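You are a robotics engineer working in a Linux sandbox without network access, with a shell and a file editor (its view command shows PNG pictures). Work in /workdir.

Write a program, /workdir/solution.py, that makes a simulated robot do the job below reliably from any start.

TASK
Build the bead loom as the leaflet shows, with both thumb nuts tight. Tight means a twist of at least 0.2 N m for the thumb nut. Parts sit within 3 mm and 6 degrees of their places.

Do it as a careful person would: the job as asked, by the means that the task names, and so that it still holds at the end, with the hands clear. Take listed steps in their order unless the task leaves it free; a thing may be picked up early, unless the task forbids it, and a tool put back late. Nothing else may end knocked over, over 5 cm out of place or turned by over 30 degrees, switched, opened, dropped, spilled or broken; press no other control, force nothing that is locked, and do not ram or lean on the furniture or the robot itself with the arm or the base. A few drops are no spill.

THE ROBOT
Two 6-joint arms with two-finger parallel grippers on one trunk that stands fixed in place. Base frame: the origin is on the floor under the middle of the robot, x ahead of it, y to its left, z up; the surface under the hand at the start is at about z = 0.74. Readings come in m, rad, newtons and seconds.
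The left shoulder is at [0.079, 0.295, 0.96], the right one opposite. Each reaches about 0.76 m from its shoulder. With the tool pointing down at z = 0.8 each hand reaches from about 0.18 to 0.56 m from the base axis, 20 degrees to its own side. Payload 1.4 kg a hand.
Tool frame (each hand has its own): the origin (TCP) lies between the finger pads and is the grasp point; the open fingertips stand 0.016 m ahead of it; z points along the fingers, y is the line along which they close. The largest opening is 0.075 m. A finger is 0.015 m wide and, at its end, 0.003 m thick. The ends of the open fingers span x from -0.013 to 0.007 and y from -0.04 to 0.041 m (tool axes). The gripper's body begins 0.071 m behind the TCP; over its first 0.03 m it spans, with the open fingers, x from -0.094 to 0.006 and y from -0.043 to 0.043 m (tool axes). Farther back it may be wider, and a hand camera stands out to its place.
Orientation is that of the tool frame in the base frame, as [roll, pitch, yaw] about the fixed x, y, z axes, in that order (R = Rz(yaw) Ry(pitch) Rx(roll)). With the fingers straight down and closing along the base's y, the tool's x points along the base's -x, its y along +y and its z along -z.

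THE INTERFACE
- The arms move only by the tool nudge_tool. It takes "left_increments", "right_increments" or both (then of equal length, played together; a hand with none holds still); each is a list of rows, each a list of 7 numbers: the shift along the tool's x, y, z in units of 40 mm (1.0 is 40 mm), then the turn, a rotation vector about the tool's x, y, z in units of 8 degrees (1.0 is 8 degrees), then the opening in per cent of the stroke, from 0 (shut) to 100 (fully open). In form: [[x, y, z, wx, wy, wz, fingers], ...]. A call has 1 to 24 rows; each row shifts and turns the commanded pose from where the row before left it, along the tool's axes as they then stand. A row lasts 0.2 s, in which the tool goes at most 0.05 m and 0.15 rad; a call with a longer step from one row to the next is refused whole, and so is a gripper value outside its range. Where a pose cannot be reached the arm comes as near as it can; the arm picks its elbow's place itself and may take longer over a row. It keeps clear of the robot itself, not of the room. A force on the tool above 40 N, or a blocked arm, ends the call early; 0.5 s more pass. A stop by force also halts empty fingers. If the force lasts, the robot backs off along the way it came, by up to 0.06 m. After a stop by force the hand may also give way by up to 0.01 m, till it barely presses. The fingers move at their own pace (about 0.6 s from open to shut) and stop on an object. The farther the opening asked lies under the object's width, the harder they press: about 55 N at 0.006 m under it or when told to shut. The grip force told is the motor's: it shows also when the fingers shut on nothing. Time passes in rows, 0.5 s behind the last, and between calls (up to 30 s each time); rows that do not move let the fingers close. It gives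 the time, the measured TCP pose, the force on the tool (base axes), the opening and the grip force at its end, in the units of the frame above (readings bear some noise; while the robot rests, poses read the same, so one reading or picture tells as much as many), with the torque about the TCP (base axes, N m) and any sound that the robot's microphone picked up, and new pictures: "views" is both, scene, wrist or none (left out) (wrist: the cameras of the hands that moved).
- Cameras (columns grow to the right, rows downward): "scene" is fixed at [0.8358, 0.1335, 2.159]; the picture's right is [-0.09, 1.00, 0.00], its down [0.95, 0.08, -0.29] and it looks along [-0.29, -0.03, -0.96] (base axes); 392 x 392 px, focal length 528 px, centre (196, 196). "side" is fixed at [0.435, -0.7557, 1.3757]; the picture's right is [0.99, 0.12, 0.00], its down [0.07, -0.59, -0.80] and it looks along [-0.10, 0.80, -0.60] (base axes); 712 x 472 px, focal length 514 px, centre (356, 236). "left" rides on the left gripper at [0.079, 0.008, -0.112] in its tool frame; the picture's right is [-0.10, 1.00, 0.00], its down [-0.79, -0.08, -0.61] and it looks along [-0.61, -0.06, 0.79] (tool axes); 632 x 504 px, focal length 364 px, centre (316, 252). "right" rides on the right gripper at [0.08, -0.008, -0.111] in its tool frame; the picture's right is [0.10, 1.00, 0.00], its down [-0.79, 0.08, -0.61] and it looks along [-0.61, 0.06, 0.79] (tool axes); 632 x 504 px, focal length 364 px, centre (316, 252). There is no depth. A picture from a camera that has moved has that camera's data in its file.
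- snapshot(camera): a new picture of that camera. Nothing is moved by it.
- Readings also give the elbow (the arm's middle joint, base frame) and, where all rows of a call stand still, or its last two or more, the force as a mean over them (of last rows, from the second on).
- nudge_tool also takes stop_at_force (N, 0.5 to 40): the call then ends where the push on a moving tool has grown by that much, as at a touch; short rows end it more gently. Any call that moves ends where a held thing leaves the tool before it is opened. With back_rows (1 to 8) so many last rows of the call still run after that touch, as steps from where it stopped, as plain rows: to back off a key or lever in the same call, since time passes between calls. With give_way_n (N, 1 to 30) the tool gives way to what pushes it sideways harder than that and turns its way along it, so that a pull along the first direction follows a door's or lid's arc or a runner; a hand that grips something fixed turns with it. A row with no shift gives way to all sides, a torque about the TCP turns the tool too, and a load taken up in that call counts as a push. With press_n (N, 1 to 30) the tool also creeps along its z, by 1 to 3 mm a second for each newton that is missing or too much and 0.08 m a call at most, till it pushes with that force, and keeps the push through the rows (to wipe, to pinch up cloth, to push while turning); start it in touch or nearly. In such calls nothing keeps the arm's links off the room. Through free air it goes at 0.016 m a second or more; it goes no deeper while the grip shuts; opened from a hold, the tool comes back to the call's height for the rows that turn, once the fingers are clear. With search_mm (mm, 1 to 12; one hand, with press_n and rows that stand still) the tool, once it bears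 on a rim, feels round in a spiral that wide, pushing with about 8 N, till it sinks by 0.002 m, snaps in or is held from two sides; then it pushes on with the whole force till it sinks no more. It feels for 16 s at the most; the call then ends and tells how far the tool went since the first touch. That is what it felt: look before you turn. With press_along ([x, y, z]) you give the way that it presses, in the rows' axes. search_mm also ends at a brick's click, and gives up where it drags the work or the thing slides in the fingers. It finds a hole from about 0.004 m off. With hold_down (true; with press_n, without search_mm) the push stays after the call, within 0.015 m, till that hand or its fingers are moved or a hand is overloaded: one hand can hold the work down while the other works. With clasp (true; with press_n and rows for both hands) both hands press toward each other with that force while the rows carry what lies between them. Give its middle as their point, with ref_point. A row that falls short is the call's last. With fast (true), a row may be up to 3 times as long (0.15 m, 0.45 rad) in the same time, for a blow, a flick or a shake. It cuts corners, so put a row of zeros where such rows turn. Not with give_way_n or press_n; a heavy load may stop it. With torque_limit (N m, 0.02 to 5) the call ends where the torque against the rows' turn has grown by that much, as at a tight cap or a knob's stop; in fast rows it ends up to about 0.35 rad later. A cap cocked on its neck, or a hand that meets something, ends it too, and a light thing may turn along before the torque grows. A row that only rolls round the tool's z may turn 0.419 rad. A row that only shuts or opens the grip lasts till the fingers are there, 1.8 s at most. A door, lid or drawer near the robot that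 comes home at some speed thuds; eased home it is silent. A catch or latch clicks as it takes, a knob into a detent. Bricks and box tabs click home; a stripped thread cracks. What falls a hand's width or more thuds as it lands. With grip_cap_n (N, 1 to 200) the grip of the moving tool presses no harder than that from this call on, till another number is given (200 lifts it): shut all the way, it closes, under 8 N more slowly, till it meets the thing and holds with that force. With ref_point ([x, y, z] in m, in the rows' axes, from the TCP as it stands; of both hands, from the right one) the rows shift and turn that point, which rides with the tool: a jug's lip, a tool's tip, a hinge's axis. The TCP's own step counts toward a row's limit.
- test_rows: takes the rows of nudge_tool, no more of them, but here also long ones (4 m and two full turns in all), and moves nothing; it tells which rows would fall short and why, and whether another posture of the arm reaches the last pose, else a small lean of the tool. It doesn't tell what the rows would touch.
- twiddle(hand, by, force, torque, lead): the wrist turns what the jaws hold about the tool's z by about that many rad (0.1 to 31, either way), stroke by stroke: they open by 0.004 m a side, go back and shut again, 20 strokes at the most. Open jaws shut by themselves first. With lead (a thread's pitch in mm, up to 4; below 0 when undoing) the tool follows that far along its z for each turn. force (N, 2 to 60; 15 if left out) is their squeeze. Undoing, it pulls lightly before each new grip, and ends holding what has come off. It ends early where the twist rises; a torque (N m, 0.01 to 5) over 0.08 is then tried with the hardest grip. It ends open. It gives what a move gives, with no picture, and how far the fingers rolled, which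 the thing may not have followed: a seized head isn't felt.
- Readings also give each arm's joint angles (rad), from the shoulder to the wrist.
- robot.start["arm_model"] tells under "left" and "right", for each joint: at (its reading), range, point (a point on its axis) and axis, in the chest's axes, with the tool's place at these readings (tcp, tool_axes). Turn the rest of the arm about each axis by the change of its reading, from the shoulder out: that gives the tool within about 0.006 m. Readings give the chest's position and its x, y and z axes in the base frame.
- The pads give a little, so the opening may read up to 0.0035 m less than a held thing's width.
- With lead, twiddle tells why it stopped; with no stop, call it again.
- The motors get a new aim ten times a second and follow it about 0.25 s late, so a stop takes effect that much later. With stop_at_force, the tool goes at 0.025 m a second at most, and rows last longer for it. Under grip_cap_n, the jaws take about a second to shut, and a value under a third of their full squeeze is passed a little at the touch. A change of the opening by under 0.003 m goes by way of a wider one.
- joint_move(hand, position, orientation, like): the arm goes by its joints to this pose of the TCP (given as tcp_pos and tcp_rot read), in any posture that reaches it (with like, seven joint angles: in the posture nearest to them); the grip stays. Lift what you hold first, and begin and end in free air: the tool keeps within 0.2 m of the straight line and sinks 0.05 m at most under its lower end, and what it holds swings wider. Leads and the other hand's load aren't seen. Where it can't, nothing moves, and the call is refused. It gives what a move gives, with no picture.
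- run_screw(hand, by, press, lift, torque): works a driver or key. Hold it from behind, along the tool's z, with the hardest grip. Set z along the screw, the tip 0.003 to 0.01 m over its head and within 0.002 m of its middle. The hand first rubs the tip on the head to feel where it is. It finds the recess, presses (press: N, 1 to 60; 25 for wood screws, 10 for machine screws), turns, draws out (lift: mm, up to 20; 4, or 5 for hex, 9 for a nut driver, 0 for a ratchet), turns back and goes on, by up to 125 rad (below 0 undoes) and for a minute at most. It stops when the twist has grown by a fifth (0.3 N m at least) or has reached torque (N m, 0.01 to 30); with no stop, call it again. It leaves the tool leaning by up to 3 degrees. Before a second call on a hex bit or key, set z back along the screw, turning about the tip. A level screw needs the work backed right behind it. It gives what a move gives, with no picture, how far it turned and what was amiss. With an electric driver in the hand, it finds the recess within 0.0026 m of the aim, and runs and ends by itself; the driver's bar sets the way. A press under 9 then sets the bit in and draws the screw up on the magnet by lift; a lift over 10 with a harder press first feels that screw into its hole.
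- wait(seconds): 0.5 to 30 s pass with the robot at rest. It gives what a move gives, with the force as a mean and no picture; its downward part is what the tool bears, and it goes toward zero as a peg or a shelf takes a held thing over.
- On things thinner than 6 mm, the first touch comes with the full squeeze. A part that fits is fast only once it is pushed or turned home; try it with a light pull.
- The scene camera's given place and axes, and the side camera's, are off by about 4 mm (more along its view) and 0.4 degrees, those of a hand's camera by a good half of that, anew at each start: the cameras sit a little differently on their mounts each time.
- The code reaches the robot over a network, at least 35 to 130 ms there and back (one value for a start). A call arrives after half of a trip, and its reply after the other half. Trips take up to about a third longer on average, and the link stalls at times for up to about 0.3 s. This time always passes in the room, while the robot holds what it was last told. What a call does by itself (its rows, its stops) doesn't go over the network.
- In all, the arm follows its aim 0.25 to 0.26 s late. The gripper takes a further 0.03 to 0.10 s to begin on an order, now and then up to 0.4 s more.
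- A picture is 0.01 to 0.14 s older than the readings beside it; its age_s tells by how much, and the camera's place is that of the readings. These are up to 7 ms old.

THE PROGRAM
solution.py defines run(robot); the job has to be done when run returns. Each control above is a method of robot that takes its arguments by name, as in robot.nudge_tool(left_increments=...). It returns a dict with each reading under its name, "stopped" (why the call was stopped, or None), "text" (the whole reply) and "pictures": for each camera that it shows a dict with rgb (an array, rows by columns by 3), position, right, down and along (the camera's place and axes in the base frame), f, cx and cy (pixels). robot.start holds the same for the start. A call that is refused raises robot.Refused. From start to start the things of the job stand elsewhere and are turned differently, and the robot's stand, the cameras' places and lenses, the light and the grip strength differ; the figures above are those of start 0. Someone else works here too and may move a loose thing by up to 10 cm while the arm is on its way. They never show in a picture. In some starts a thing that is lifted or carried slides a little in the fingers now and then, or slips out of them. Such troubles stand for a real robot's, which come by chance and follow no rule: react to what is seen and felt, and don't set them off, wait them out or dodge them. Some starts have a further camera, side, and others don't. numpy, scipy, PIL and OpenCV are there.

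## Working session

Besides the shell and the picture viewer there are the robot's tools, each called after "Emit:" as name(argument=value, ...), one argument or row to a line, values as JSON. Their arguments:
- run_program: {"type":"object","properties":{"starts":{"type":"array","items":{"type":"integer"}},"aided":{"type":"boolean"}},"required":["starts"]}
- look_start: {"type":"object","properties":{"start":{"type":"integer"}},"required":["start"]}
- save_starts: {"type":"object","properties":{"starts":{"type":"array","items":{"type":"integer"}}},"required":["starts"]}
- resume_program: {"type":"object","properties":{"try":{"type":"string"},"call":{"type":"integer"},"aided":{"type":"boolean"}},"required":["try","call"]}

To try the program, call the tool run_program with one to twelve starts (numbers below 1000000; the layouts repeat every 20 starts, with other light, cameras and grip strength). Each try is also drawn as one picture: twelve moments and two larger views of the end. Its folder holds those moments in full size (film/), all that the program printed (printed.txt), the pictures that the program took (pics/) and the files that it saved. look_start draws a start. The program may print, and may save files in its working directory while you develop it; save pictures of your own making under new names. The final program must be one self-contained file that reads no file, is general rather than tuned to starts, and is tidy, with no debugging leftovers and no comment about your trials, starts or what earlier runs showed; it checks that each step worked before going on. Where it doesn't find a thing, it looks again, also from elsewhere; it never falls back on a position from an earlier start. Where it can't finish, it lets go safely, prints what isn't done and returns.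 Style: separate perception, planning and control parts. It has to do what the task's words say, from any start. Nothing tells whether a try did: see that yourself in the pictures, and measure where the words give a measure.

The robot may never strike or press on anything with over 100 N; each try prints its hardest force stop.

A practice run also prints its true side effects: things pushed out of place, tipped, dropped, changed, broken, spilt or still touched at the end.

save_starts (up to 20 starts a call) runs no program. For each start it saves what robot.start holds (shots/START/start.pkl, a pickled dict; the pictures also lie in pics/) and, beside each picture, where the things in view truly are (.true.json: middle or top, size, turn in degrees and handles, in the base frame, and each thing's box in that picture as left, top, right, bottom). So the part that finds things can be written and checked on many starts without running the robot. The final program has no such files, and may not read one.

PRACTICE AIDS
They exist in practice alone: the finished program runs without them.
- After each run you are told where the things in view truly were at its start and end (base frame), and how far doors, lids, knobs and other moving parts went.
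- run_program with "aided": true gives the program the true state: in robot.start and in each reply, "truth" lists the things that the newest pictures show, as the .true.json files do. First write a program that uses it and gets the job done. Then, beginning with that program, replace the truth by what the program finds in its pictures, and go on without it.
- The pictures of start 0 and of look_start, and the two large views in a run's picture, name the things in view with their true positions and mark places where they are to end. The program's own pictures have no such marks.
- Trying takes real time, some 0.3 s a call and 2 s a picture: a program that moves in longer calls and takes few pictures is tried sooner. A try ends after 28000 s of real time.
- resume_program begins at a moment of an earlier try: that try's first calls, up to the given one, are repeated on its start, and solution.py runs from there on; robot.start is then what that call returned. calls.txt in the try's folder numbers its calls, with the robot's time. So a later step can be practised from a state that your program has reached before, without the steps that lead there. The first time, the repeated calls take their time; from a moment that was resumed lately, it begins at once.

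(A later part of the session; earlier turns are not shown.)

```bash
cd /workdir && cat src/p2*.py src/p3*.py src/p4*.py
```

```text
# ==================================================================================================
# Perception: one Kalman filter over the arms' errors, the cameras and the parts
# ==================================================================================================

class Filter:
    """The joint covariance of the error terms of all frames."""

    def __init__(self):
        self.frames, self.cov = [], np.zeros((0, 0))

    def add(self, frame, cov):
        self.frames.append(frame)
        self.cov = block_diag(self.cov, cov)
        return slice(len(self.cov) - len(cov), len(self.cov))

    def loosen(self, frame, cov, keep=1.0):
        """Keeps a share of what is known of the frame's own terms and adds this uncertainty."""
        self.cov[frame.slot] *= keep
        self.cov[:, frame.slot] *= keep
        self.cov[frame.slot, frame.slot] += cov

    def update(self, jacobian, information, pull):
        link = self.cov @ jacobian.T
        gain = link @ np.linalg.inv(np.eye(6) + information @ jacobian @ link)
        self.cov -= gain @ information @ link.T
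        self.cov = (self.cov + self.cov.T) / 2
        step = gain @ pull
        for frame in self.frames:
            frame.correct(step[frame.slot])


class Frame:
    """A pose relative to a parent frame (None is the robot's base), with a twist as its error."""

    def __init__(self, estimates, parent, local, cov):
        self.filter, self.parent, self.local = estimates, parent, local
        self.slot = estimates.add(self, cov)

    @property
    def pose(self):
        return self.parent.pose @ self.local if self.parent else self.local

    def jacobian(self):
        """The frame's twist about the base origin for each error term of the filter."""
        result = self.parent.jacobian() if self.parent else np.zeros((6, len(self.filter.cov)))
        result[:, self.slot] += self.own_jacobian()
        return result

    def own_jacobian(self):
        return adjoint(self.pose)

    def correct(self, step):
        self.local = self.local @ from_twist(step)


class Linkage(Frame):
    """An arm's joints, which differ from their readings by offset, sag under weight and backlash."""

    MASSES = [(1, (0, 0, 132), 1.2), (2, (120, 0, 50), 0.9), (3, (20, 0, -50), 0.45), (4, (0, 0, -30), 0.4),
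              (5, (0, 0, -90), 0.7)]

    def __init__(self, estimates, side):
        mount = Frame(estimates, None, SAME, spread(5, 5, 3, 0.1, 0.1, 0.5))
        sigmas = np.r_[[30] * 6, 0, 1, 2.5, 6, 6, 0, [2.5] * 6] / 1000
        super().__init__(estimates, mount, SAME, np.diag(sigmas ** 2))
        self.side = side
        self.terms = np.r_[[0] * 6, 0, 1.3, 3, 7, 7, 0, -2.5, [0] * 5] / 1000
        self.read(np.zeros(6), np.zeros(6))

    def features(self, q, drive):
        links = link_poses(self.side, q)
        twists, torque = joint_twists(self.side, links), np.zeros(6)
        for link, centre, mass in self.MASSES:
            weight = -9.81e-3 * mass * Z
            torque[:link + 1] += (np.r_[weight, np.cross(carry(links[link], centre), weight)] @ twists)[:link + 1]
        return np.hstack([np.eye(6), np.diag(torque), np.diag(drive)])

    def read(self, readings, drive):
        """Takes the motors' angles and the way, from -1 to 1, in which each one is driven."""
        self.readings, self.drive = readings, drive
        self.effects = self.features(readings, drive)
        self.weight = np.diag(self.effects, 6)
        self.correct(0)

    def correct(self, step):
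        self.terms = self.terms + step
        self.links = link_poses(self.side, self.readings + self.effects @ self.terms)
        self.local = self.links[-1]

    def own_jacobian(self):
        return adjoint(self.parent.pose) @ joint_twists(self.side, self.links) @ self.effects

    def true_angles(self, tools):
        return joint_angles(self.side, inverse(self.parent.pose) @ tools)

    def readings_at(self, tool, drive=np.zeros(6)):
        q = self.true_angles(tool)
        return q - self.features(q - self.terms[:6], drive) @ self.terms if np.isfinite(q).all() else q


class Hand(Frame):
    """The true tool frame: the linkage's, plus a small error that changes as the arm moves."""

    WANDER = spread(0.7, 0.7, 0.7, 0.2, 0.2, 0.2)
    FINGERS, PALM, JAWS = {side: finger_shape(side) for side in (1, -1)}, palm_shape(), open_jaws_shape()

    def __init__(self, estimates, name):
        side = SIDES[name]
        super().__init__(estimates, Linkage(estimates, side), SAME, self.WANDER)
        mount = shift(79.5, 7.9 * side, -111.4) @ turn(Z, (90 + 5.6 * side) * DEG) @ turn(X, -37.74 * DEG)
        self.camera = Frame(estimates, self, mount, spread(2.5, 2.5, 3.5, 0.3, 0.3, 0.3))
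        self.name, self.side, self.width = name, side, FULL_OPENING

    def read(self, readings, drive, width):
        keep = 0.9 * np.exp(-norm(readings - self.parent.readings) / 0.4)
        self.local = from_twist(keep * to_twist(self.local))
        self.filter.loosen(self, self.WANDER * (1 - keep ** 2), keep)
        self.parent.read(readings, drive)
        self.width = width

    def readings_at(self, tool, drive=np.zeros(6)):
        """The motor angles at which the tool truly has this pose."""
        return self.parent.readings_at(tool @ inverse(self.local), drive)

    def pose_at(self, readings):
        """The pose that the tool truly has at these motor angles."""
        linkage = self.parent
        q = readings + linkage.features(readings, np.zeros(6)) @ linkage.terms
        return linkage.parent.pose @ tool_pose(self.side, q) @ self.local

    def parts(self):
        """The gripper's shapes with their poses."""
        pose = self.pose
        fingers = [(shape, pose @ shift(y=side * self.width / 2)) for side, shape in self.FINGERS.items()]
        return fingers + [(self.PALM, pose)]


Samples = namedtuple("Samples", "pixels normals outline motion")
Match = namedtuple("Match", "score count twist information pull")


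def soften(match, doubt):
    """The information and the pull of a match whose twist is, beyond its noise, uncertain by doubt."""
    share = np.linalg.inv(np.eye(6) + match.information @ doubt)
    return share @ match.information, share @ match.pull


class View:
    """One picture, in which shapes are fitted to edges."""

    STRONG = 14.0

    def __init__(self, picture, camera):
        self.camera, self.focal = camera, picture["f"]
        self.centre = np.array([picture["cx"], picture["cy"]]) - 0.5
        self.image = cv2.GaussianBlur(picture["rgb"].astype(np.float32), (0, 0), 0.6)
        self.size = np.array(self.image.shape[1::-1])
        self.directions = self.edge_directions()
        self.random = np.random.default_rng(0)

    @property
    def back(self):
        """The transform from the robot's base into the camera's frame."""
        return inverse(self.camera.pose)

    @property
    def gripper(self):
        """The shapes that ride with the camera, with their poses."""
        return self.camera.parent.parts() if self.camera.parent else []

    def edge_directions(self):
        """Cosine and sine of twice the direction of the colour gradient, scaled by its strength."""
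        dx, dy = (cv2.Sobel(self.image, -1, *order, scale=0.125) for order in ((1, 0), (0, 1)))
        xx, yy, xy = (np.einsum("ijk,ijk->ij", a, b) for a, b in ((dx, dx), (dy, dy), (dx, dy)))
        doubled = np.dstack([xx - yy, 2 * xy]) / (xx + yy + (self.STRONG / 2) ** 2)[..., None]
        return cv2.GaussianBlur(doubled, (0, 0), 1.5)

    def project(self, points):
        return points[..., :2] / np.maximum(points[..., 2:], 1.0) * self.focal + self.centre

    def doubt(self, pose, radius):
        """The covariance of what a fit gets wrong in a thing of this size, however many edges it shows."""
        pixel = norm(pose[:3, 3]) / self.focal
        ray = np.r_[pose[:3, 3] @ pose[:3, :3] * 0.6 * pixel / radius, 0, 0, 0]
        return spread(*[0.4 * pixel] * 3, *[0.25 * pixel / radius / DEG] * 3) + np.outer(ray, ray)

    def inside(self, pixels, border=4):
        return ((pixels > border) & (pixels < self.size - 1 - border)).all(-1)

    @staticmethod
    def lookup(image, pixels, border=cv2.BORDER_REPLICATE):
        return cv2.remap(image, pixels.astype(np.float32), None, cv2.INTER_LINEAR, borderMode=border)

    @staticmethod
    def hidden(points, solids):
        """Tells for points in the camera's frame whether one of the convex solids is in the way."""
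        if not solids or not len(points):
            return np.zeros(len(points), bool)
        planes, starts = np.vstack(solids), np.cumsum([0] + [len(solid) for solid in solids[:-1]])
        slope = points @ planes[:, :3].T + 1e-9
        crossing = -planes[:, 3] / slope
        enters = np.maximum.reduceat(np.where(slope < 0, crossing, 0), starts, axis=1)
        leaves = np.minimum.reduceat(np.where(slope > 0, crossing, 1), starts, axis=1)
        return (np.maximum(enters, 0) < np.minimum(leaves, 1)).any(1)

    def samples(self, shape, pose, others):
        """The visible edge samples of a shape at a pose in the camera's frame."""
        own, tangents, outward = shape.seen_from(inverse(pose)[:3, 3])
        points, rotation = carry(pose, own), pose[:3, :3]
        pixels = self.project(points)
        along = self.project(points + tangents @ rotation.T) - pixels
        kept = np.flatnonzero(self.inside(pixels) & (norm(along) * points[:, 2] > 0.25 * self.focal))
        kept = kept[::max(1, int(2.0 * pose[2, 3] / (self.focal * shape.step)))]
        back = inverse(pose)
        kept = kept[~self.hidden(points[kept], others + [planes @ back for planes in shape.planes])]
        own, points, pixels = own[kept], points[kept], pixels[kept]
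        normals = unit(along[kept, ::-1] * [-1, 1])
        lens = np.zeros((len(kept), 2, 3))
        lens[:, :, :2], lens[:, :, 2] = np.eye(2), -points[:, :2] / points[:, 2:]
        lens = lens @ rotation * (self.focal / points[:, 2, None, None])
        outline = np.sign(np.einsum("ni,nij,nj->n", normals, lens, outward[kept]))
        return Samples(pixels, normals, outline, np.concatenate([lens, np.cross(own[:, None], lens)], axis=2))

    def edges_near(self, samples, radius):
        """Offsets along the normals, and weights, of the three strongest edges by each sample."""
        steps = np.arange(-radius - 1, radius + 1.1, 0.5)
        line = samples.pixels[:, None] + steps[:, None] * samples.normals[:, None]
        across = (samples.normals[:, ::-1] * [-1, 1])[:, None]
        profile = sum(self.lookup(self.image, line + k * across) for k in (-1.3, 0, 1.3)) / 3
        slope = norm(profile[:, 2:] - profile[:, :-2])
        before, here, after = slope[:, :-2], slope[:, 1:-1], slope[:, 2:]
        peaks = here * ((here > before) & (here >= after))
        best = np.argsort(-peaks, axis=1)[:, :3]
        before, here, after, peaks = (np.take_along_axis(a, best, 1) for a in (before, here, after, peaks))
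        fraction = np.clip(0.5 * (before - after) / np.minimum(before - 2 * here + after, -1e-6), -1, 1)
        return steps[2:-2][best] + 0.5 * fraction, np.clip((peaks - 2) / (self.STRONG - 2), 0, 1)

    def guesses(self, samples, prior, count=2):
        """Twists within the prior that lay the samples on edges of like direction, by random search."""
        values, axes = np.linalg.eigh(prior)
        root = axes * np.sqrt(np.maximum(values, 0))
        stride = 1 + len(samples.pixels) // 120
        pixels, normals, motion = samples.pixels[::stride], samples.normals[::stride], samples.motion[::stride] @ root
        doubled = np.c_[normals[:, 0] ** 2 - normals[:, 1] ** 2, 2 * normals.prod(1)]
        reach = np.sqrt((motion ** 2).sum((1, 2)).mean())
        if reach < 2:
            return [np.zeros(6)]

        def merit(draws):
            spots = pixels + (draws @ motion.reshape(-1, 6).T).reshape(len(draws), -1, 2)
            found = self.lookup(self.directions, spots, cv2.BORDER_CONSTANT)
            return found.reshape(len(draws), -1) @ doubled.ravel() / len(pixels) - 0.004 * (draws ** 2).sum(1)

        draws = self.random.normal(size=(int(np.clip(12 * reach ** 2, 300, 6000)), 6)) * 1.3
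        draws[0] = 0
        draws = draws[np.argsort(-merit(draws))[:12]]
        for scatter in (5, 3, 1.5):
            tries = draws[:, None] + self.random.normal(size=(len(draws), 60, 6)) * min(1, scatter / reach)
            tries[:, 0] = draws
            merits = merit(tries.reshape(-1, 6)).reshape(len(draws), -1)
            draws = tries[np.arange(len(draws)), merits.argmax(1)][np.argsort(-merits.max(1))]
        chosen = []
        for draw in draws:
            if all(norm(motion @ (draw - other)).mean() > 3 for other in chosen):
                chosen.append(draw)
        return [root @ draw for draw in chosen[:count]]

    def refine(self, shape, pose, others, prior, twist):
        """Pulls the shape onto the edges. A seventh term takes up outlines that look too wide or narrow."""
        prior, state = block_diag(prior, 0.3 ** 2), np.r_[twist, 0]
        for radius, widths in ((6, (2.5, 2.0, 1.5, 1.2)), (3, (1.2, 0.9, 0.9))):
            samples = self.samples(shape, pose @ from_twist(state[:6]), others)
            if len(samples.pixels) < 12:
                return None
            offsets, weights = self.edges_near(samples, radius)
            jacobian = np.c_[np.einsum("ni,nij->nj", samples.normals, samples.motion), samples.outline]
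            offsets += (jacobian[:, :6] @ state[:6])[:, None]
            for width in widths:
                likely = weights * np.exp(-0.5 * ((offsets - (jacobian @ state)[:, None]) / width) ** 2)
                rows, best = np.arange(len(likely)), likely.argmax(1)
                weight = likely[rows, best] / (likely.sum(1) + 0.05) * weights[rows, best] / width ** 2
                information = jacobian.T @ (jacobian * weight[:, None])
                pull = jacobian.T @ (weight * offsets[rows, best])
                state = prior @ np.linalg.solve(np.eye(7) + information @ prior, pull)
        share = information[:6, 6] / (information[6, 6] + 1 / prior[6, 6])
        return Match(likely.max(1).mean(), len(likely), state[:6],
                     information[:6, :6] - np.outer(share, information[6, :6]), pull[:6] - share * pull[6])

    def match(self, shape, pose, others, prior):
        """The best fit of a shape near a pose in the camera's frame, or None if too little of it shows."""
        samples = self.samples(shape, pose, others)
        if len(samples.pixels) < 12:
            return None
        matches = [self.refine(shape, pose, others, prior, twist) for twist in self.guesses(samples, prior)]
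        return max(filter(None, matches), key=lambda match: match.score, default=None)


@dataclass(eq=False)
class Kind:
    name: str
    shape: Shape
    axis: np.ndarray = None  # the axis of a round part, about which it looks the same

    def __post_init__(self):
        corners = np.vstack(self.shape.corners)
        self.hull = corners[ConvexHull(corners).vertices]
        self.middle, self.half = (corners.max(0) + corners.min(0)) / 2, np.ptp(corners, axis=0) / 2
        self.radius = norm(corners - self.middle).max()


BASE, STAND, REST = Kind("base", base_shape()), Kind("stand", stand_shape()), Kind("rest", rest_shape())
CHEEK, BAR, LEAFLET = Kind("cheek", cheek_shape()), Kind("bar", bar_shape()), Kind("leaflet", leaflet_shape())
ROLLER, REED, NUT = Kind("roller", roller_shape(), X), Kind("reed", reed_shape(), X), Kind("nut", nut_shape(), Z)
TEAL, RED = Kind("teal spool", spool_shape(), Z), Kind("red spool", spool_shape(), Z)
TRUNK = Kind("trunk", trunk_shape())


STOCK = [BASE, LEAFLET, REST, REST, STAND, STAND, BAR, BAR, TEAL, RED, NUT, NUT]
CONTENTS = {STAND: [(CHEEK, shift(0, 24, 16)), (CHEEK, shift(0, -24, 16))],
            REST: [(ROLLER, shift(0, 24, 19.7)), (REED, shift(0, -24.4, 20))]}
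# The ways in which each part can stand or lie on the table.
STANCES = {CHEEK: [shift(z=TENON)] + [shift(z=5.9) @ turn(X, way * np.pi / 2) for way in (1, -1)],
           ROLLER: [shift(z=11)], REED: [shift(z=6)], BAR: [SAME],
           NUT: [SAME, shift(z=12.9) @ ALONG_X, shift(z=NUT_HEIGHT) @ turn(X, np.pi)],
           TEAL: [SAME, shift(z=17) @ ALONG_X], RED: [SAME, shift(z=17) @ ALONG_X]}


def is_round(kind, stance):
    """Tells whether a part in this stance looks the same from all sides."""
    return kind.axis is Z and abs(stance[2, 2]) > 0.7


class Body(Frame):
    """A thing on the table, in another thing or in a hand."""

    def __init__(self, estimates, kind):
        super().__init__(estimates, None, SAME, np.zeros((6, 6)))
        self.kind, self.slack = kind, np.zeros((6, 6))
        self.found, self.origin, self.misses = False, None, 0  # origin is the pose from which it was taken

    @property
    def known(self):
        return self.found and (not isinstance(self.parent, Body) or self.parent.known)

    def put(self, parent, local, cov, slack, axes=SAME):
        """Sets the pose anew. cov is its uncertainty and slack how it may be moved, both in these axes."""
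        convert = adjoint(axes)
        if self.kind.axis is not None:
            convert[3:] -= np.outer(self.kind.axis, self.kind.axis @ convert[3:])
        self.parent, self.local, self.found, self.misses = parent, local, True, 0
        self.slack = convert @ slack @ convert.T
        self.filter.loosen(self, convert @ cov @ convert.T, keep=0)

    def put_on_table(self, pose):
        self.put(None, pose, spread(8, 8, 0.2, 0.05, 0.05, 4), spread(8, 8, 0, 0, 0, 6), level_axes(pose))

    def put_on_things(self, pose):
        self.put(None, pose, spread(8, 8, 6, 8, 8, 4), spread(5, 5, 3, 4, 4, 5), level_axes(pose))

    def put_at(self, pose, flat):
        (self.put_on_table if flat else self.put_on_things)(pose)

    def lose(self):
        """Forgets where the body is, but for a hint where to look first."""
        self.local, self.parent, self.found = self.pose, None, False


class World:
    """All that is known about the hands and the things, kept up to date from pictures."""

    GOOD_FIT, SURE_FIT = 0.45, 0.58

    def __init__(self):
        self.filter = Filter()
        self.hands = {name: Hand(self.filter, name) for name in SIDES}
        self.bodies = []
        for kind in STOCK:
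            holder = self.add(kind)
            for part, local in CONTENTS.get(kind, []):
                self.add(part).put(holder, local, spread(1, 1, 0.5, 1, 1, 1), spread(3, 3, 3, 3, 3, 3))
        self.base, self.borders = self.bodies[0], None

    def add(self, kind):
        self.bodies.append(Body(self.filter, kind))
        return self.bodies[-1]

    def things(self):
        return [body for body in self.bodies if body.known]

    def missing(self):
        return [body for body in self.bodies if not body.found]

    def held(self, hand):
        return [body for body in self.bodies if body.parent is hand]

    def in_hands(self):
        return [body for body in self.bodies if isinstance(body.parent, Hand)]

    def mark_borders(self):
        """Takes the ground that the things span as the part of the table that is sure to be there."""
        corners = np.vstack([carry(body.pose, body.kind.hull) for body in self.things()])
        self.borders = ConvexHull(corners[:, :2]).equations

    def overhang(self, points):
        """How far points lie outside the borders."""
        return (points[..., :2] @ self.borders[:, :2].T + self.borders[:, 2]).max(-1)

    def clearance(self, poses, points, without=()):
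        """For each pose, how far points that ride with it stay from the table and the things."""
        points = points @ poses[:, :3, :3].transpose(0, 2, 1) + poses[:, None, :3, 3]
        gaps = np.minimum(points[..., 2] - TABLE + 7, 30) * (points[..., 2] > TABLE + 0.3)
        things = [(body.kind, body.pose) for body in self.things() if body not in without]
        for kind, pose in things + [(TRUNK, SAME)]:
            local, solids = carry(inverse(pose), points), kind.shape.planes
            near = (np.abs(local - kind.middle) < kind.half + 30).all(-1)
            planes, starts = np.vstack(solids), np.cumsum([0] + [len(solid) for solid in solids[:-1]])
            distances = np.maximum.reduceat(local[near] @ planes[:, :3].T + planes[:, 3], starts, axis=1)
            gaps[near] = np.minimum(gaps[near], distances.min(1, initial=30))
        return gaps.min(1)

    def solids(self, view, pose, kind, without=()):
        """The convex solids, in the camera's frame, that may hide a thing of this kind at this pose."""
        back, shapes = view.back, list(view.gripper)
        target = carry(back @ pose, kind.middle)
        for body in self.things():
            if body not in without:
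                middle = carry(back @ body.pose, body.kind.middle)
                nearest = target * np.clip(middle @ target / (target @ target), 0, 1)
                if norm(middle - nearest) < body.kind.radius + kind.radius:
                    shapes.append((body.kind.shape, body.pose))
        return [planes @ inverse(back @ place) for shape, place in shapes for planes in shape.planes]

    def relation(self, view, frame):
        """A frame's pose as the camera sees it, the Jacobian of its twist and that twist's covariance."""
        jacobian = adjoint(inverse(frame.pose)) @ (frame.jacobian() - view.camera.jacobian())
        return view.back @ frame.pose, jacobian, jacobian @ self.filter.cov @ jacobian.T

    def absorb(self, view, frame, match, doubt):
        self.filter.update(self.relation(view, frame)[1], *soften(match, doubt))

    def track(self, view, body, loose=True):
        """Fits a body near where it is expected. Returns the match, or None if it is out of sight.

        A loose body may also have been moved a little.
        """
        shape, others = body.kind.shape, self.solids(view, body.pose, body.kind, [body])
        pose, _, prior = self.relation(view, body)
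        doubt = view.doubt(pose, body.kind.radius)
        match = view.match(shape, pose, others, prior + doubt)
        if loose and match and match.score < 0.85:
            moved = view.match(shape, pose, others, prior + doubt + body.slack)
            if moved and moved.score > max(match.score + 0.08, self.GOOD_FIT + 0.08):
                self.filter.loosen(body, body.slack)
                match = moved
        if not match or match.score < self.GOOD_FIT:
            return match
        jump = norm(match.twist[:3]) + norm(match.twist[3:]) * body.kind.radius
        if jump > 8:
            self.absorb(view, body, match, doubt + spread(*[jump / 30] * 3, *[jump / 30 / body.kind.radius / DEG] * 3))
            pose, _, prior = self.relation(view, body)
            match = view.match(shape, pose, others, prior + 4 * doubt)
        if match:
            self.absorb(view, body, match, doubt)
        return match

    def relocate(self, view):
        """Allows for an unusual error of the arm, if the base fits well with it but not without."""
        base, cov = self.base, self.filter.cov.copy()

        def score():
            pose, _, prior = self.relation(view, base)
            match = view.match(BASE.shape, pose, self.solids(view, base.pose, BASE, [base]), prior + base.slack)
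            return match.score if match and match.count > 100 else self.SURE_FIT

        if score() < self.SURE_FIT:
            self.filter.loosen(view.camera.parent, spread(7, 7, 7, 1.5, 1.5, 1.5))
            if score() < self.SURE_FIT + 0.1:
                self.filter.cov = cov

    def observe(self, view, first=()):
        """Tracks all known bodies in a picture, the named and the large ones first. Returns their matches.

        A thing on the table that twice fails to show where it should is taken to have been moved.
        """
        bodies = [*first] + sorted((body for body in self.bodies if body not in first), key=lambda body: -body.kind.radius)
        matches = {body: self.track(view, body, body in first or not body.parent) for body in bodies if body.known}
        for body, match in matches.items():
            if match and match.score > self.SURE_FIT:
                body.misses = 0
            elif match and match.score < 0.33 and match.count > 60 and not body.parent:
                body.misses += norm(body.pose[:3, 3] - view.camera.pose[:3, 3]) < 480
                if body.misses > 1:
                    body.lose()
        return matches

    def take(self, body, hand):
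        """Hands a body to the fingers that have shut on it."""
        local, body.origin = inverse(hand.pose) @ body.pose, body.pose
        body.put(hand, local, spread(1.2, 1.2, 1.0, 1.5, 2, 1.5), spread(4, 0.3, 4, 1, 8, 1), inverse(local))

    def seat(self, body, holder, local):
        """Records that a body sits in another, with a little play."""
        body.put(holder, local, spread(0.4, 0.4, 0.3, 1, 0.5, 1), spread(2, 2, 3, 3, 3, 3))

    def calibrate(self, view):
        """Finds how the camera sits on its hand from the outline of the open fingers."""
        hand = view.camera.parent
        pose, _, prior = self.relation(view, hand)
        match = view.match(hand.JAWS, pose, [], prior)
        if match and match.score > 0.7:
            self.absorb(view, hand, match, spread(0.5, 0.3, 0.7, 2, 2, 2))
        return match
```

```bash
cd /workdir && cat src/p5*.py
```

```text
# ==================================================================================================
# Perception: finding things whose place is not known
# ==================================================================================================

Sighting = namedtuple("Sighting", "score pose flat", defaults=[True])  # flat if it lies right on the table


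def paints(view):
    """Masks of what differs from the table, judged against the colour of the wood nearby."""
    image = view.image + 2
    red, green, blue = image.transpose(2, 0, 1)
    bright = red + green + blue
    wood = (red > 1.3 * blue) & (green > 0.66 * red) & (green < 1.02 * red) & (bright > 0.6 * np.percentile(bright, 85))
    colour = np.median(image[wood] if wood.any() else image.reshape(-1, 3), axis=0)
    wood &= norm(image / bright[..., None] - colour / colour.sum()) < 0.06
    coarse = cv2.resize(np.dstack([image * wood[..., None], wood]), None, fx=1 / 8, fy=1 / 8, interpolation=cv2.INTER_AREA)
    coarse = cv2.GaussianBlur(coarse, (0, 0), 5) + 0.02 * np.r_[colour, 1].astype(np.float32)
    relative = image / cv2.resize(coarse[..., :3] / coarse[..., 3:], tuple(view.size))
    red, green, blue = relative.transpose(2, 0, 1)
    return {"odd": norm(relative - 1) > 0.27, "dark": green < 0.7, "white": (blue > 1.2 * red) & (green > 0.7),
            "teal": green > 1.5 * red, "red": red > 1.8 * green, "warm": red > 0.9 * green}


class Search:
    """Finds things in a picture: footprints vote for likely places, and the edge fit decides."""

    TABLE_X, TABLE_Y, SMALL_X, NEAR = (170, 900), (-720, 720), 800, 570
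    LOOKS = {BASE: {"dark": 0.4}, STAND: {"dark": 0.2}, REST: {"dark": 0.5}, BAR: {"dark": 0.7},
             LEAFLET: {"white": 0.4}, TEAL: {"teal": 0.06, "white": 0.15}, RED: {"red": 0.06, "white": 0.15},
             NUT: {"odd": 0.5}, ROLLER: {"dark": 0.4, "warm": 0.6}, REED: {"odd": 0.4}, CHEEK: {"warm": 0.6}}

    def __init__(self, world, view):
        self.world, self.view, self.paints = world, view, paints(view)
        self.back, self.gripper = view.back, view.gripper

    def silhouette(self, shapes):
        """The mask of the pixels that shapes cover at their poses."""
        mask = np.zeros(self.view.image.shape[:2], np.uint8)
        for shape, pose in shapes:
            for corners in (carry(self.back @ pose, corners) for corners in shape.corners):
                if (corners[:, 2] > 1).all():
                    outline = np.clip(self.view.project(corners), -5000, 5000).round().astype(np.int32)
                    cv2.fillConvexPoly(mask, cv2.convexHull(outline), 1)
        return mask

    def beside(self, bodies):
        """The mask of the pixels that show neither these bodies nor the gripper."""
        shapes = [(body.kind.shape, body.pose) for body in bodies] + self.gripper
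        return cv2.dilate(self.silhouette(shapes), np.ones((5, 5))) == 0

    def votes(self, evidence, points):
        pixels = self.view.project(points)
        columns, rows = np.moveaxis(np.clip(pixels + 1.5, 0, self.view.size + 1).astype(int), -1, 0)
        return evidence[rows, columns]

    def likely_poses(self, kind, free, count=3):
        """Poses in which the thing's footprint covers odd pixels with the table around it, and their spacing."""
        leaning = kind is LEAFLET
        evidence = np.pad(np.where(self.paints["white" if leaning else "odd"], 1, -1).astype(np.float32) * free, 1)
        face, corners = (LEAFLET_BOARD, [(0, -209, 0), (297, 209, 0)]) if leaning else (SAME, kind.hull)
        middle, half = (np.max(corners, 0) + np.min(corners, 0)) / 2, np.ptp(corners, axis=0) / 2 * [1, 1, 0]
        pitch, grid = float(np.clip(half[:2].min() / 4, 3, 14)), np.mgrid[-1:1:5j, -1:1:5j, 0:1].reshape(3, -1).T
        inner, ring = 0.7 * half * grid, (half + 7 + pitch) * grid[np.abs(grid).max(1) == 1]
        weights = np.r_[[1 / len(inner)] * len(inner), [-0.7 / len(ring)] * len(ring)].astype(np.float32)
        probes = carry(face, middle + np.vstack([inner, ring]))
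        spots = np.mgrid[slice(*self.TABLE_X, pitch), slice(*self.TABLE_Y, pitch), TABLE:TABLE + 1].reshape(3, -1).T
        seen = carry(self.back, spots + probes.mean(0))
        near = (kind is BASE) | (norm(seen) < self.NEAR) & (spots[:, 0] < self.SMALL_X)
        spots = spots[leaning | near & (self.votes(evidence, seen) > 0)]
        seen = carry(self.back, spots)[:, None].astype(np.float32)
        headings = range(-60, 61, 5) if leaning else range(0, 180, 180 if abs(half[0] - half[1]) < 1 else 10)
        turns = [turn(Z, heading * DEG) for heading in headings]
        votes = np.array([self.votes(evidence, seen + np.float32(probes @ (self.back @ turned)[:3, :3].T)) @ weights
                          for turned in turns])
        best, poses = votes.max(0), []
        while len(poses) < count and best.max(initial=0) > (1.37 if kind is BAR else 0.9):
            index = best.argmax()
            poses.append(shift(*spots[index]) @ turns[votes[:, index].argmax()])
            best[norm(spots - spots[index]) < norm(half)] = 0
        return poses, pitch

    def looks_right(self, kind, shape, pose, free):
        covered = (self.silhouette([(shape, pose)]) > 0) & free
        return covered.sum() > 40 and all(self.paints[paint][covered].mean() > share
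                                          for paint, share in self.LOOKS[kind].items())

    def fit(self, kind, shape, poses, reach):
        """The edge fits of a shape that lies on the table near each of these poses."""
        others = self.world.solids(self, poses[0], kind)
        for pose in poses:
            level = adjoint(level_axes(pose))
            prior = level @ spread(reach, reach, 1, 0.3, 0.3, 6) @ level.T
            match = self.view.match(shape, self.back @ pose, others, prior)
            if match and match.count > min(3 * kind.radius, 100):
                x, y, _, _, _, angle = np.linalg.solve(level, match.twist)
                yield Sighting(match.score, pose_of(turn(Z, angle)[:3, :3] @ pose[:3, :3], pose[:3, 3] + (x, y, 0)))

    def sightings(self, body):
        """Places that look like the body, with all that sits in it, standing on the table."""
        kind, shape, free = body.kind, Shape(body.kind.shape.step), self.beside(self.world.things())
        shape.join(kind.shape, SAME)
        for part in self.world.held(body):
            shape.join(part.kind.shape, part.local)
        poses, pitch = self.likely_poses(kind, free)
        for pose in poses:
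            if kind is BASE and pose[:3, 0] @ body.pose[:3, 0] < 0:
                pose = pose @ turn(Z, np.pi)
            if self.looks_right(kind, shape, pose, free):
                turned = [pose @ turn(Z, heading * DEG) for heading in range(0, 360, 15 if kind in CONTENTS else 360)]
                for sighting in self.fit(kind, shape, turned, 1.3 * pitch):
                    if sighting.score > 0.73 and self.looks_right(kind, shape, sighting.pose, free):
                        yield sighting

    def discover(self, bodies):
        """Puts those of the missing bodies that stand on the table in the picture into the world."""
        for body in bodies:
            sightings = self.sightings(body) if body.kind in STOCK else []
            sighting = max(sightings, key=lambda sighting: sighting.score, default=None)
            if sighting:
                body.put_on_table(sighting.pose)
                self.world.track(self.view, body)


class Sweep(Search):
    """Looks for a fallen part, on the table or on other things, by the edges that nothing else explains."""

    TILE, PITCH, NEAR, LEVELS = 100, 4, 430, (0, 8, 16, 28, 44, 62)

    def __init__(self, world, view, kind):
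        super().__init__(world, view)
        self.kind, self.things = kind, world.things()
        self.free = self.beside(body for body in self.things if body.kind is LEAFLET)
        self.fresh = self.free.astype(np.float32)
        for body in self.things:
            for pixel in self.pixels(body.kind, body.pose, [body]):
                cv2.circle(self.fresh, pixel.round().astype(int).tolist(), 3, 0, -1)
        self.field = cv2.GaussianBlur(view.directions * self.fresh[..., None], (0, 0), 2)

    def pixels(self, kind, pose, without=()):
        """Where the edges of a thing at this pose show."""
        return self.view.samples(kind.shape, self.back @ pose, self.world.solids(self, pose, kind, without)).pixels

    def match(self, pose, prior):
        """The fit near a pose, weighed down by what one picture may get wrong, or None."""
        doubt, others = self.view.doubt(self.back @ pose, self.kind.radius), self.world.solids(self, pose, self.kind)
        match = self.view.match(self.kind.shape, self.back @ pose, others, prior + doubt)
        return match and Match(*match[:3], *soften(match, 2 * doubt))

    def merit(self, pose):
        """How well the part shows at this pose, or None if that is out of sight."""
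        match, pixels = self.match(pose, spread(*[0.3] * 6)), self.pixels(self.kind, pose)
        if not match or len(pixels) <= 40:
            return None
        fresh = self.view.lookup(self.fresh, pixels[None]).mean()
        return match.score * min(1, fresh / 0.7) * self.looks_right(self.kind, self.kind.shape, pose, self.free)

    def tiles(self, around):
        """The middles of squares in sight, at each level at which something there could bear the part."""
        tops = np.vstack([[(0, 0, TABLE)]] + [carry(body.pose, body.kind.shape.edges[:, 0])
                                              for body in self.things if body.kind is not LEAFLET])
        grid = itertools.product(range(*self.TABLE_X, self.TILE), range(*self.TABLE_Y, self.TILE))
        for x, y in grid if around is None else [around[:2]]:
            seen = carry(self.back, (x, y, TABLE))
            if 0 < seen[2] and norm(seen) < self.NEAR and self.view.inside(self.view.project(seen), -50):
                top = tops[norm(tops[:, :2] - (x, y)) < 0.7 * self.TILE + self.kind.radius, 2].max(initial=TABLE)
                yield from (shift(x, y, TABLE + level) for level in self.LEVELS if TABLE + level < top + 5)

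    def best_shift(self, tile, lie):
        """The pose, shifted within its tile to where its edges meet most fresh ones, with that merit."""
        pose = tile @ lie
        points, tangents, _ = self.kind.shape.seen_from(inverse(self.back @ pose)[:3, 3])
        chosen = np.linspace(0, len(points) - 1, 48).astype(int)
        starts, ends = (carry(self.back @ pose, p[chosen]) for p in (points, points + tangents))
        along = unit(self.view.project(ends) - self.view.project(starts))
        doubled = np.c_[along[:, 1] ** 2 - along[:, 0] ** 2, -2 * along.prod(1)]
        span = slice(-self.TILE / 2, self.TILE / 2, self.PITCH)
        offsets = np.mgrid[span, span, 0:1].reshape(3, -1).T
        pixels = self.view.project(np.float32(starts) + np.float32(offsets @ self.back[:3, :3].T)[:, None])
        merits = self.view.lookup(self.field, pixels, cv2.BORDER_CONSTANT).reshape(len(offsets), -1) @ doubled.ravel()
        return Sighting(merits.max(), shift(*offsets[merits.argmax()]) @ pose, tile[2, 3] == TABLE)

    def guesses(self, around=None):
        """Rough poses of the part in each of its stances, anywhere in sight or only around a point."""
        kind, tiles = self.kind, list(self.tiles(around))
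        for stance in STANCES[kind]:
            spin = 1 if is_round(kind, stance) else 360 if kind in (CHEEK, NUT) else 180
            lies = [turn(Z, heading * DEG) @ stance for heading in np.arange(0, spin, 450 / kind.radius)]
            found = best_first(self.best_shift(tile, lie) for tile in tiles for lie in lies)
            for flat in (True, False):
                yield from [guess for guess in found if guess.flat == flat][:6]


def best_first(sightings):
    return sorted(sightings, key=lambda sighting: -sighting.score)


def weigh(sweeps, guess):
    """Fits a guessed pose to the pictures of several sweeps at once, and scores it by them all."""
    pose, level, kind = guess.pose, adjoint(level_axes(guess.pose)), sweeps[0].kind
    doubt = level @ (spread(4, 4, 0.3, 0.1, 0.1, 5) if guess.flat else spread(4, 4, 6, 12, 12, 5)) @ level.T
    for prior in (doubt, 0.3 * doubt):
        matches = [match for sweep in sweeps if (match := sweep.match(pose, prior))]
        if matches:
            information, pull = sum(match.information for match in matches), sum(match.pull for match in matches)
            pose = pose @ from_twist(prior @ np.linalg.solve(np.eye(6) + information @ prior, pull))
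    merits = [merit for sweep in sweeps if (merit := sweep.merit(pose)) is not None]
    gap = sweeps[0].world.clearance(pose[None], np.vstack([kind.shape.edges[:, 0], kind.shape.rods[:, :3]]))[0]
    possible = gap > -2 if guess.flat else gap < 14
    score = possible * sum(merits) / max(len(merits), min(len(sweeps), 1.5))
    return Sighting(score - 0.04 * (not guess.flat), pose, guess.flat)
```

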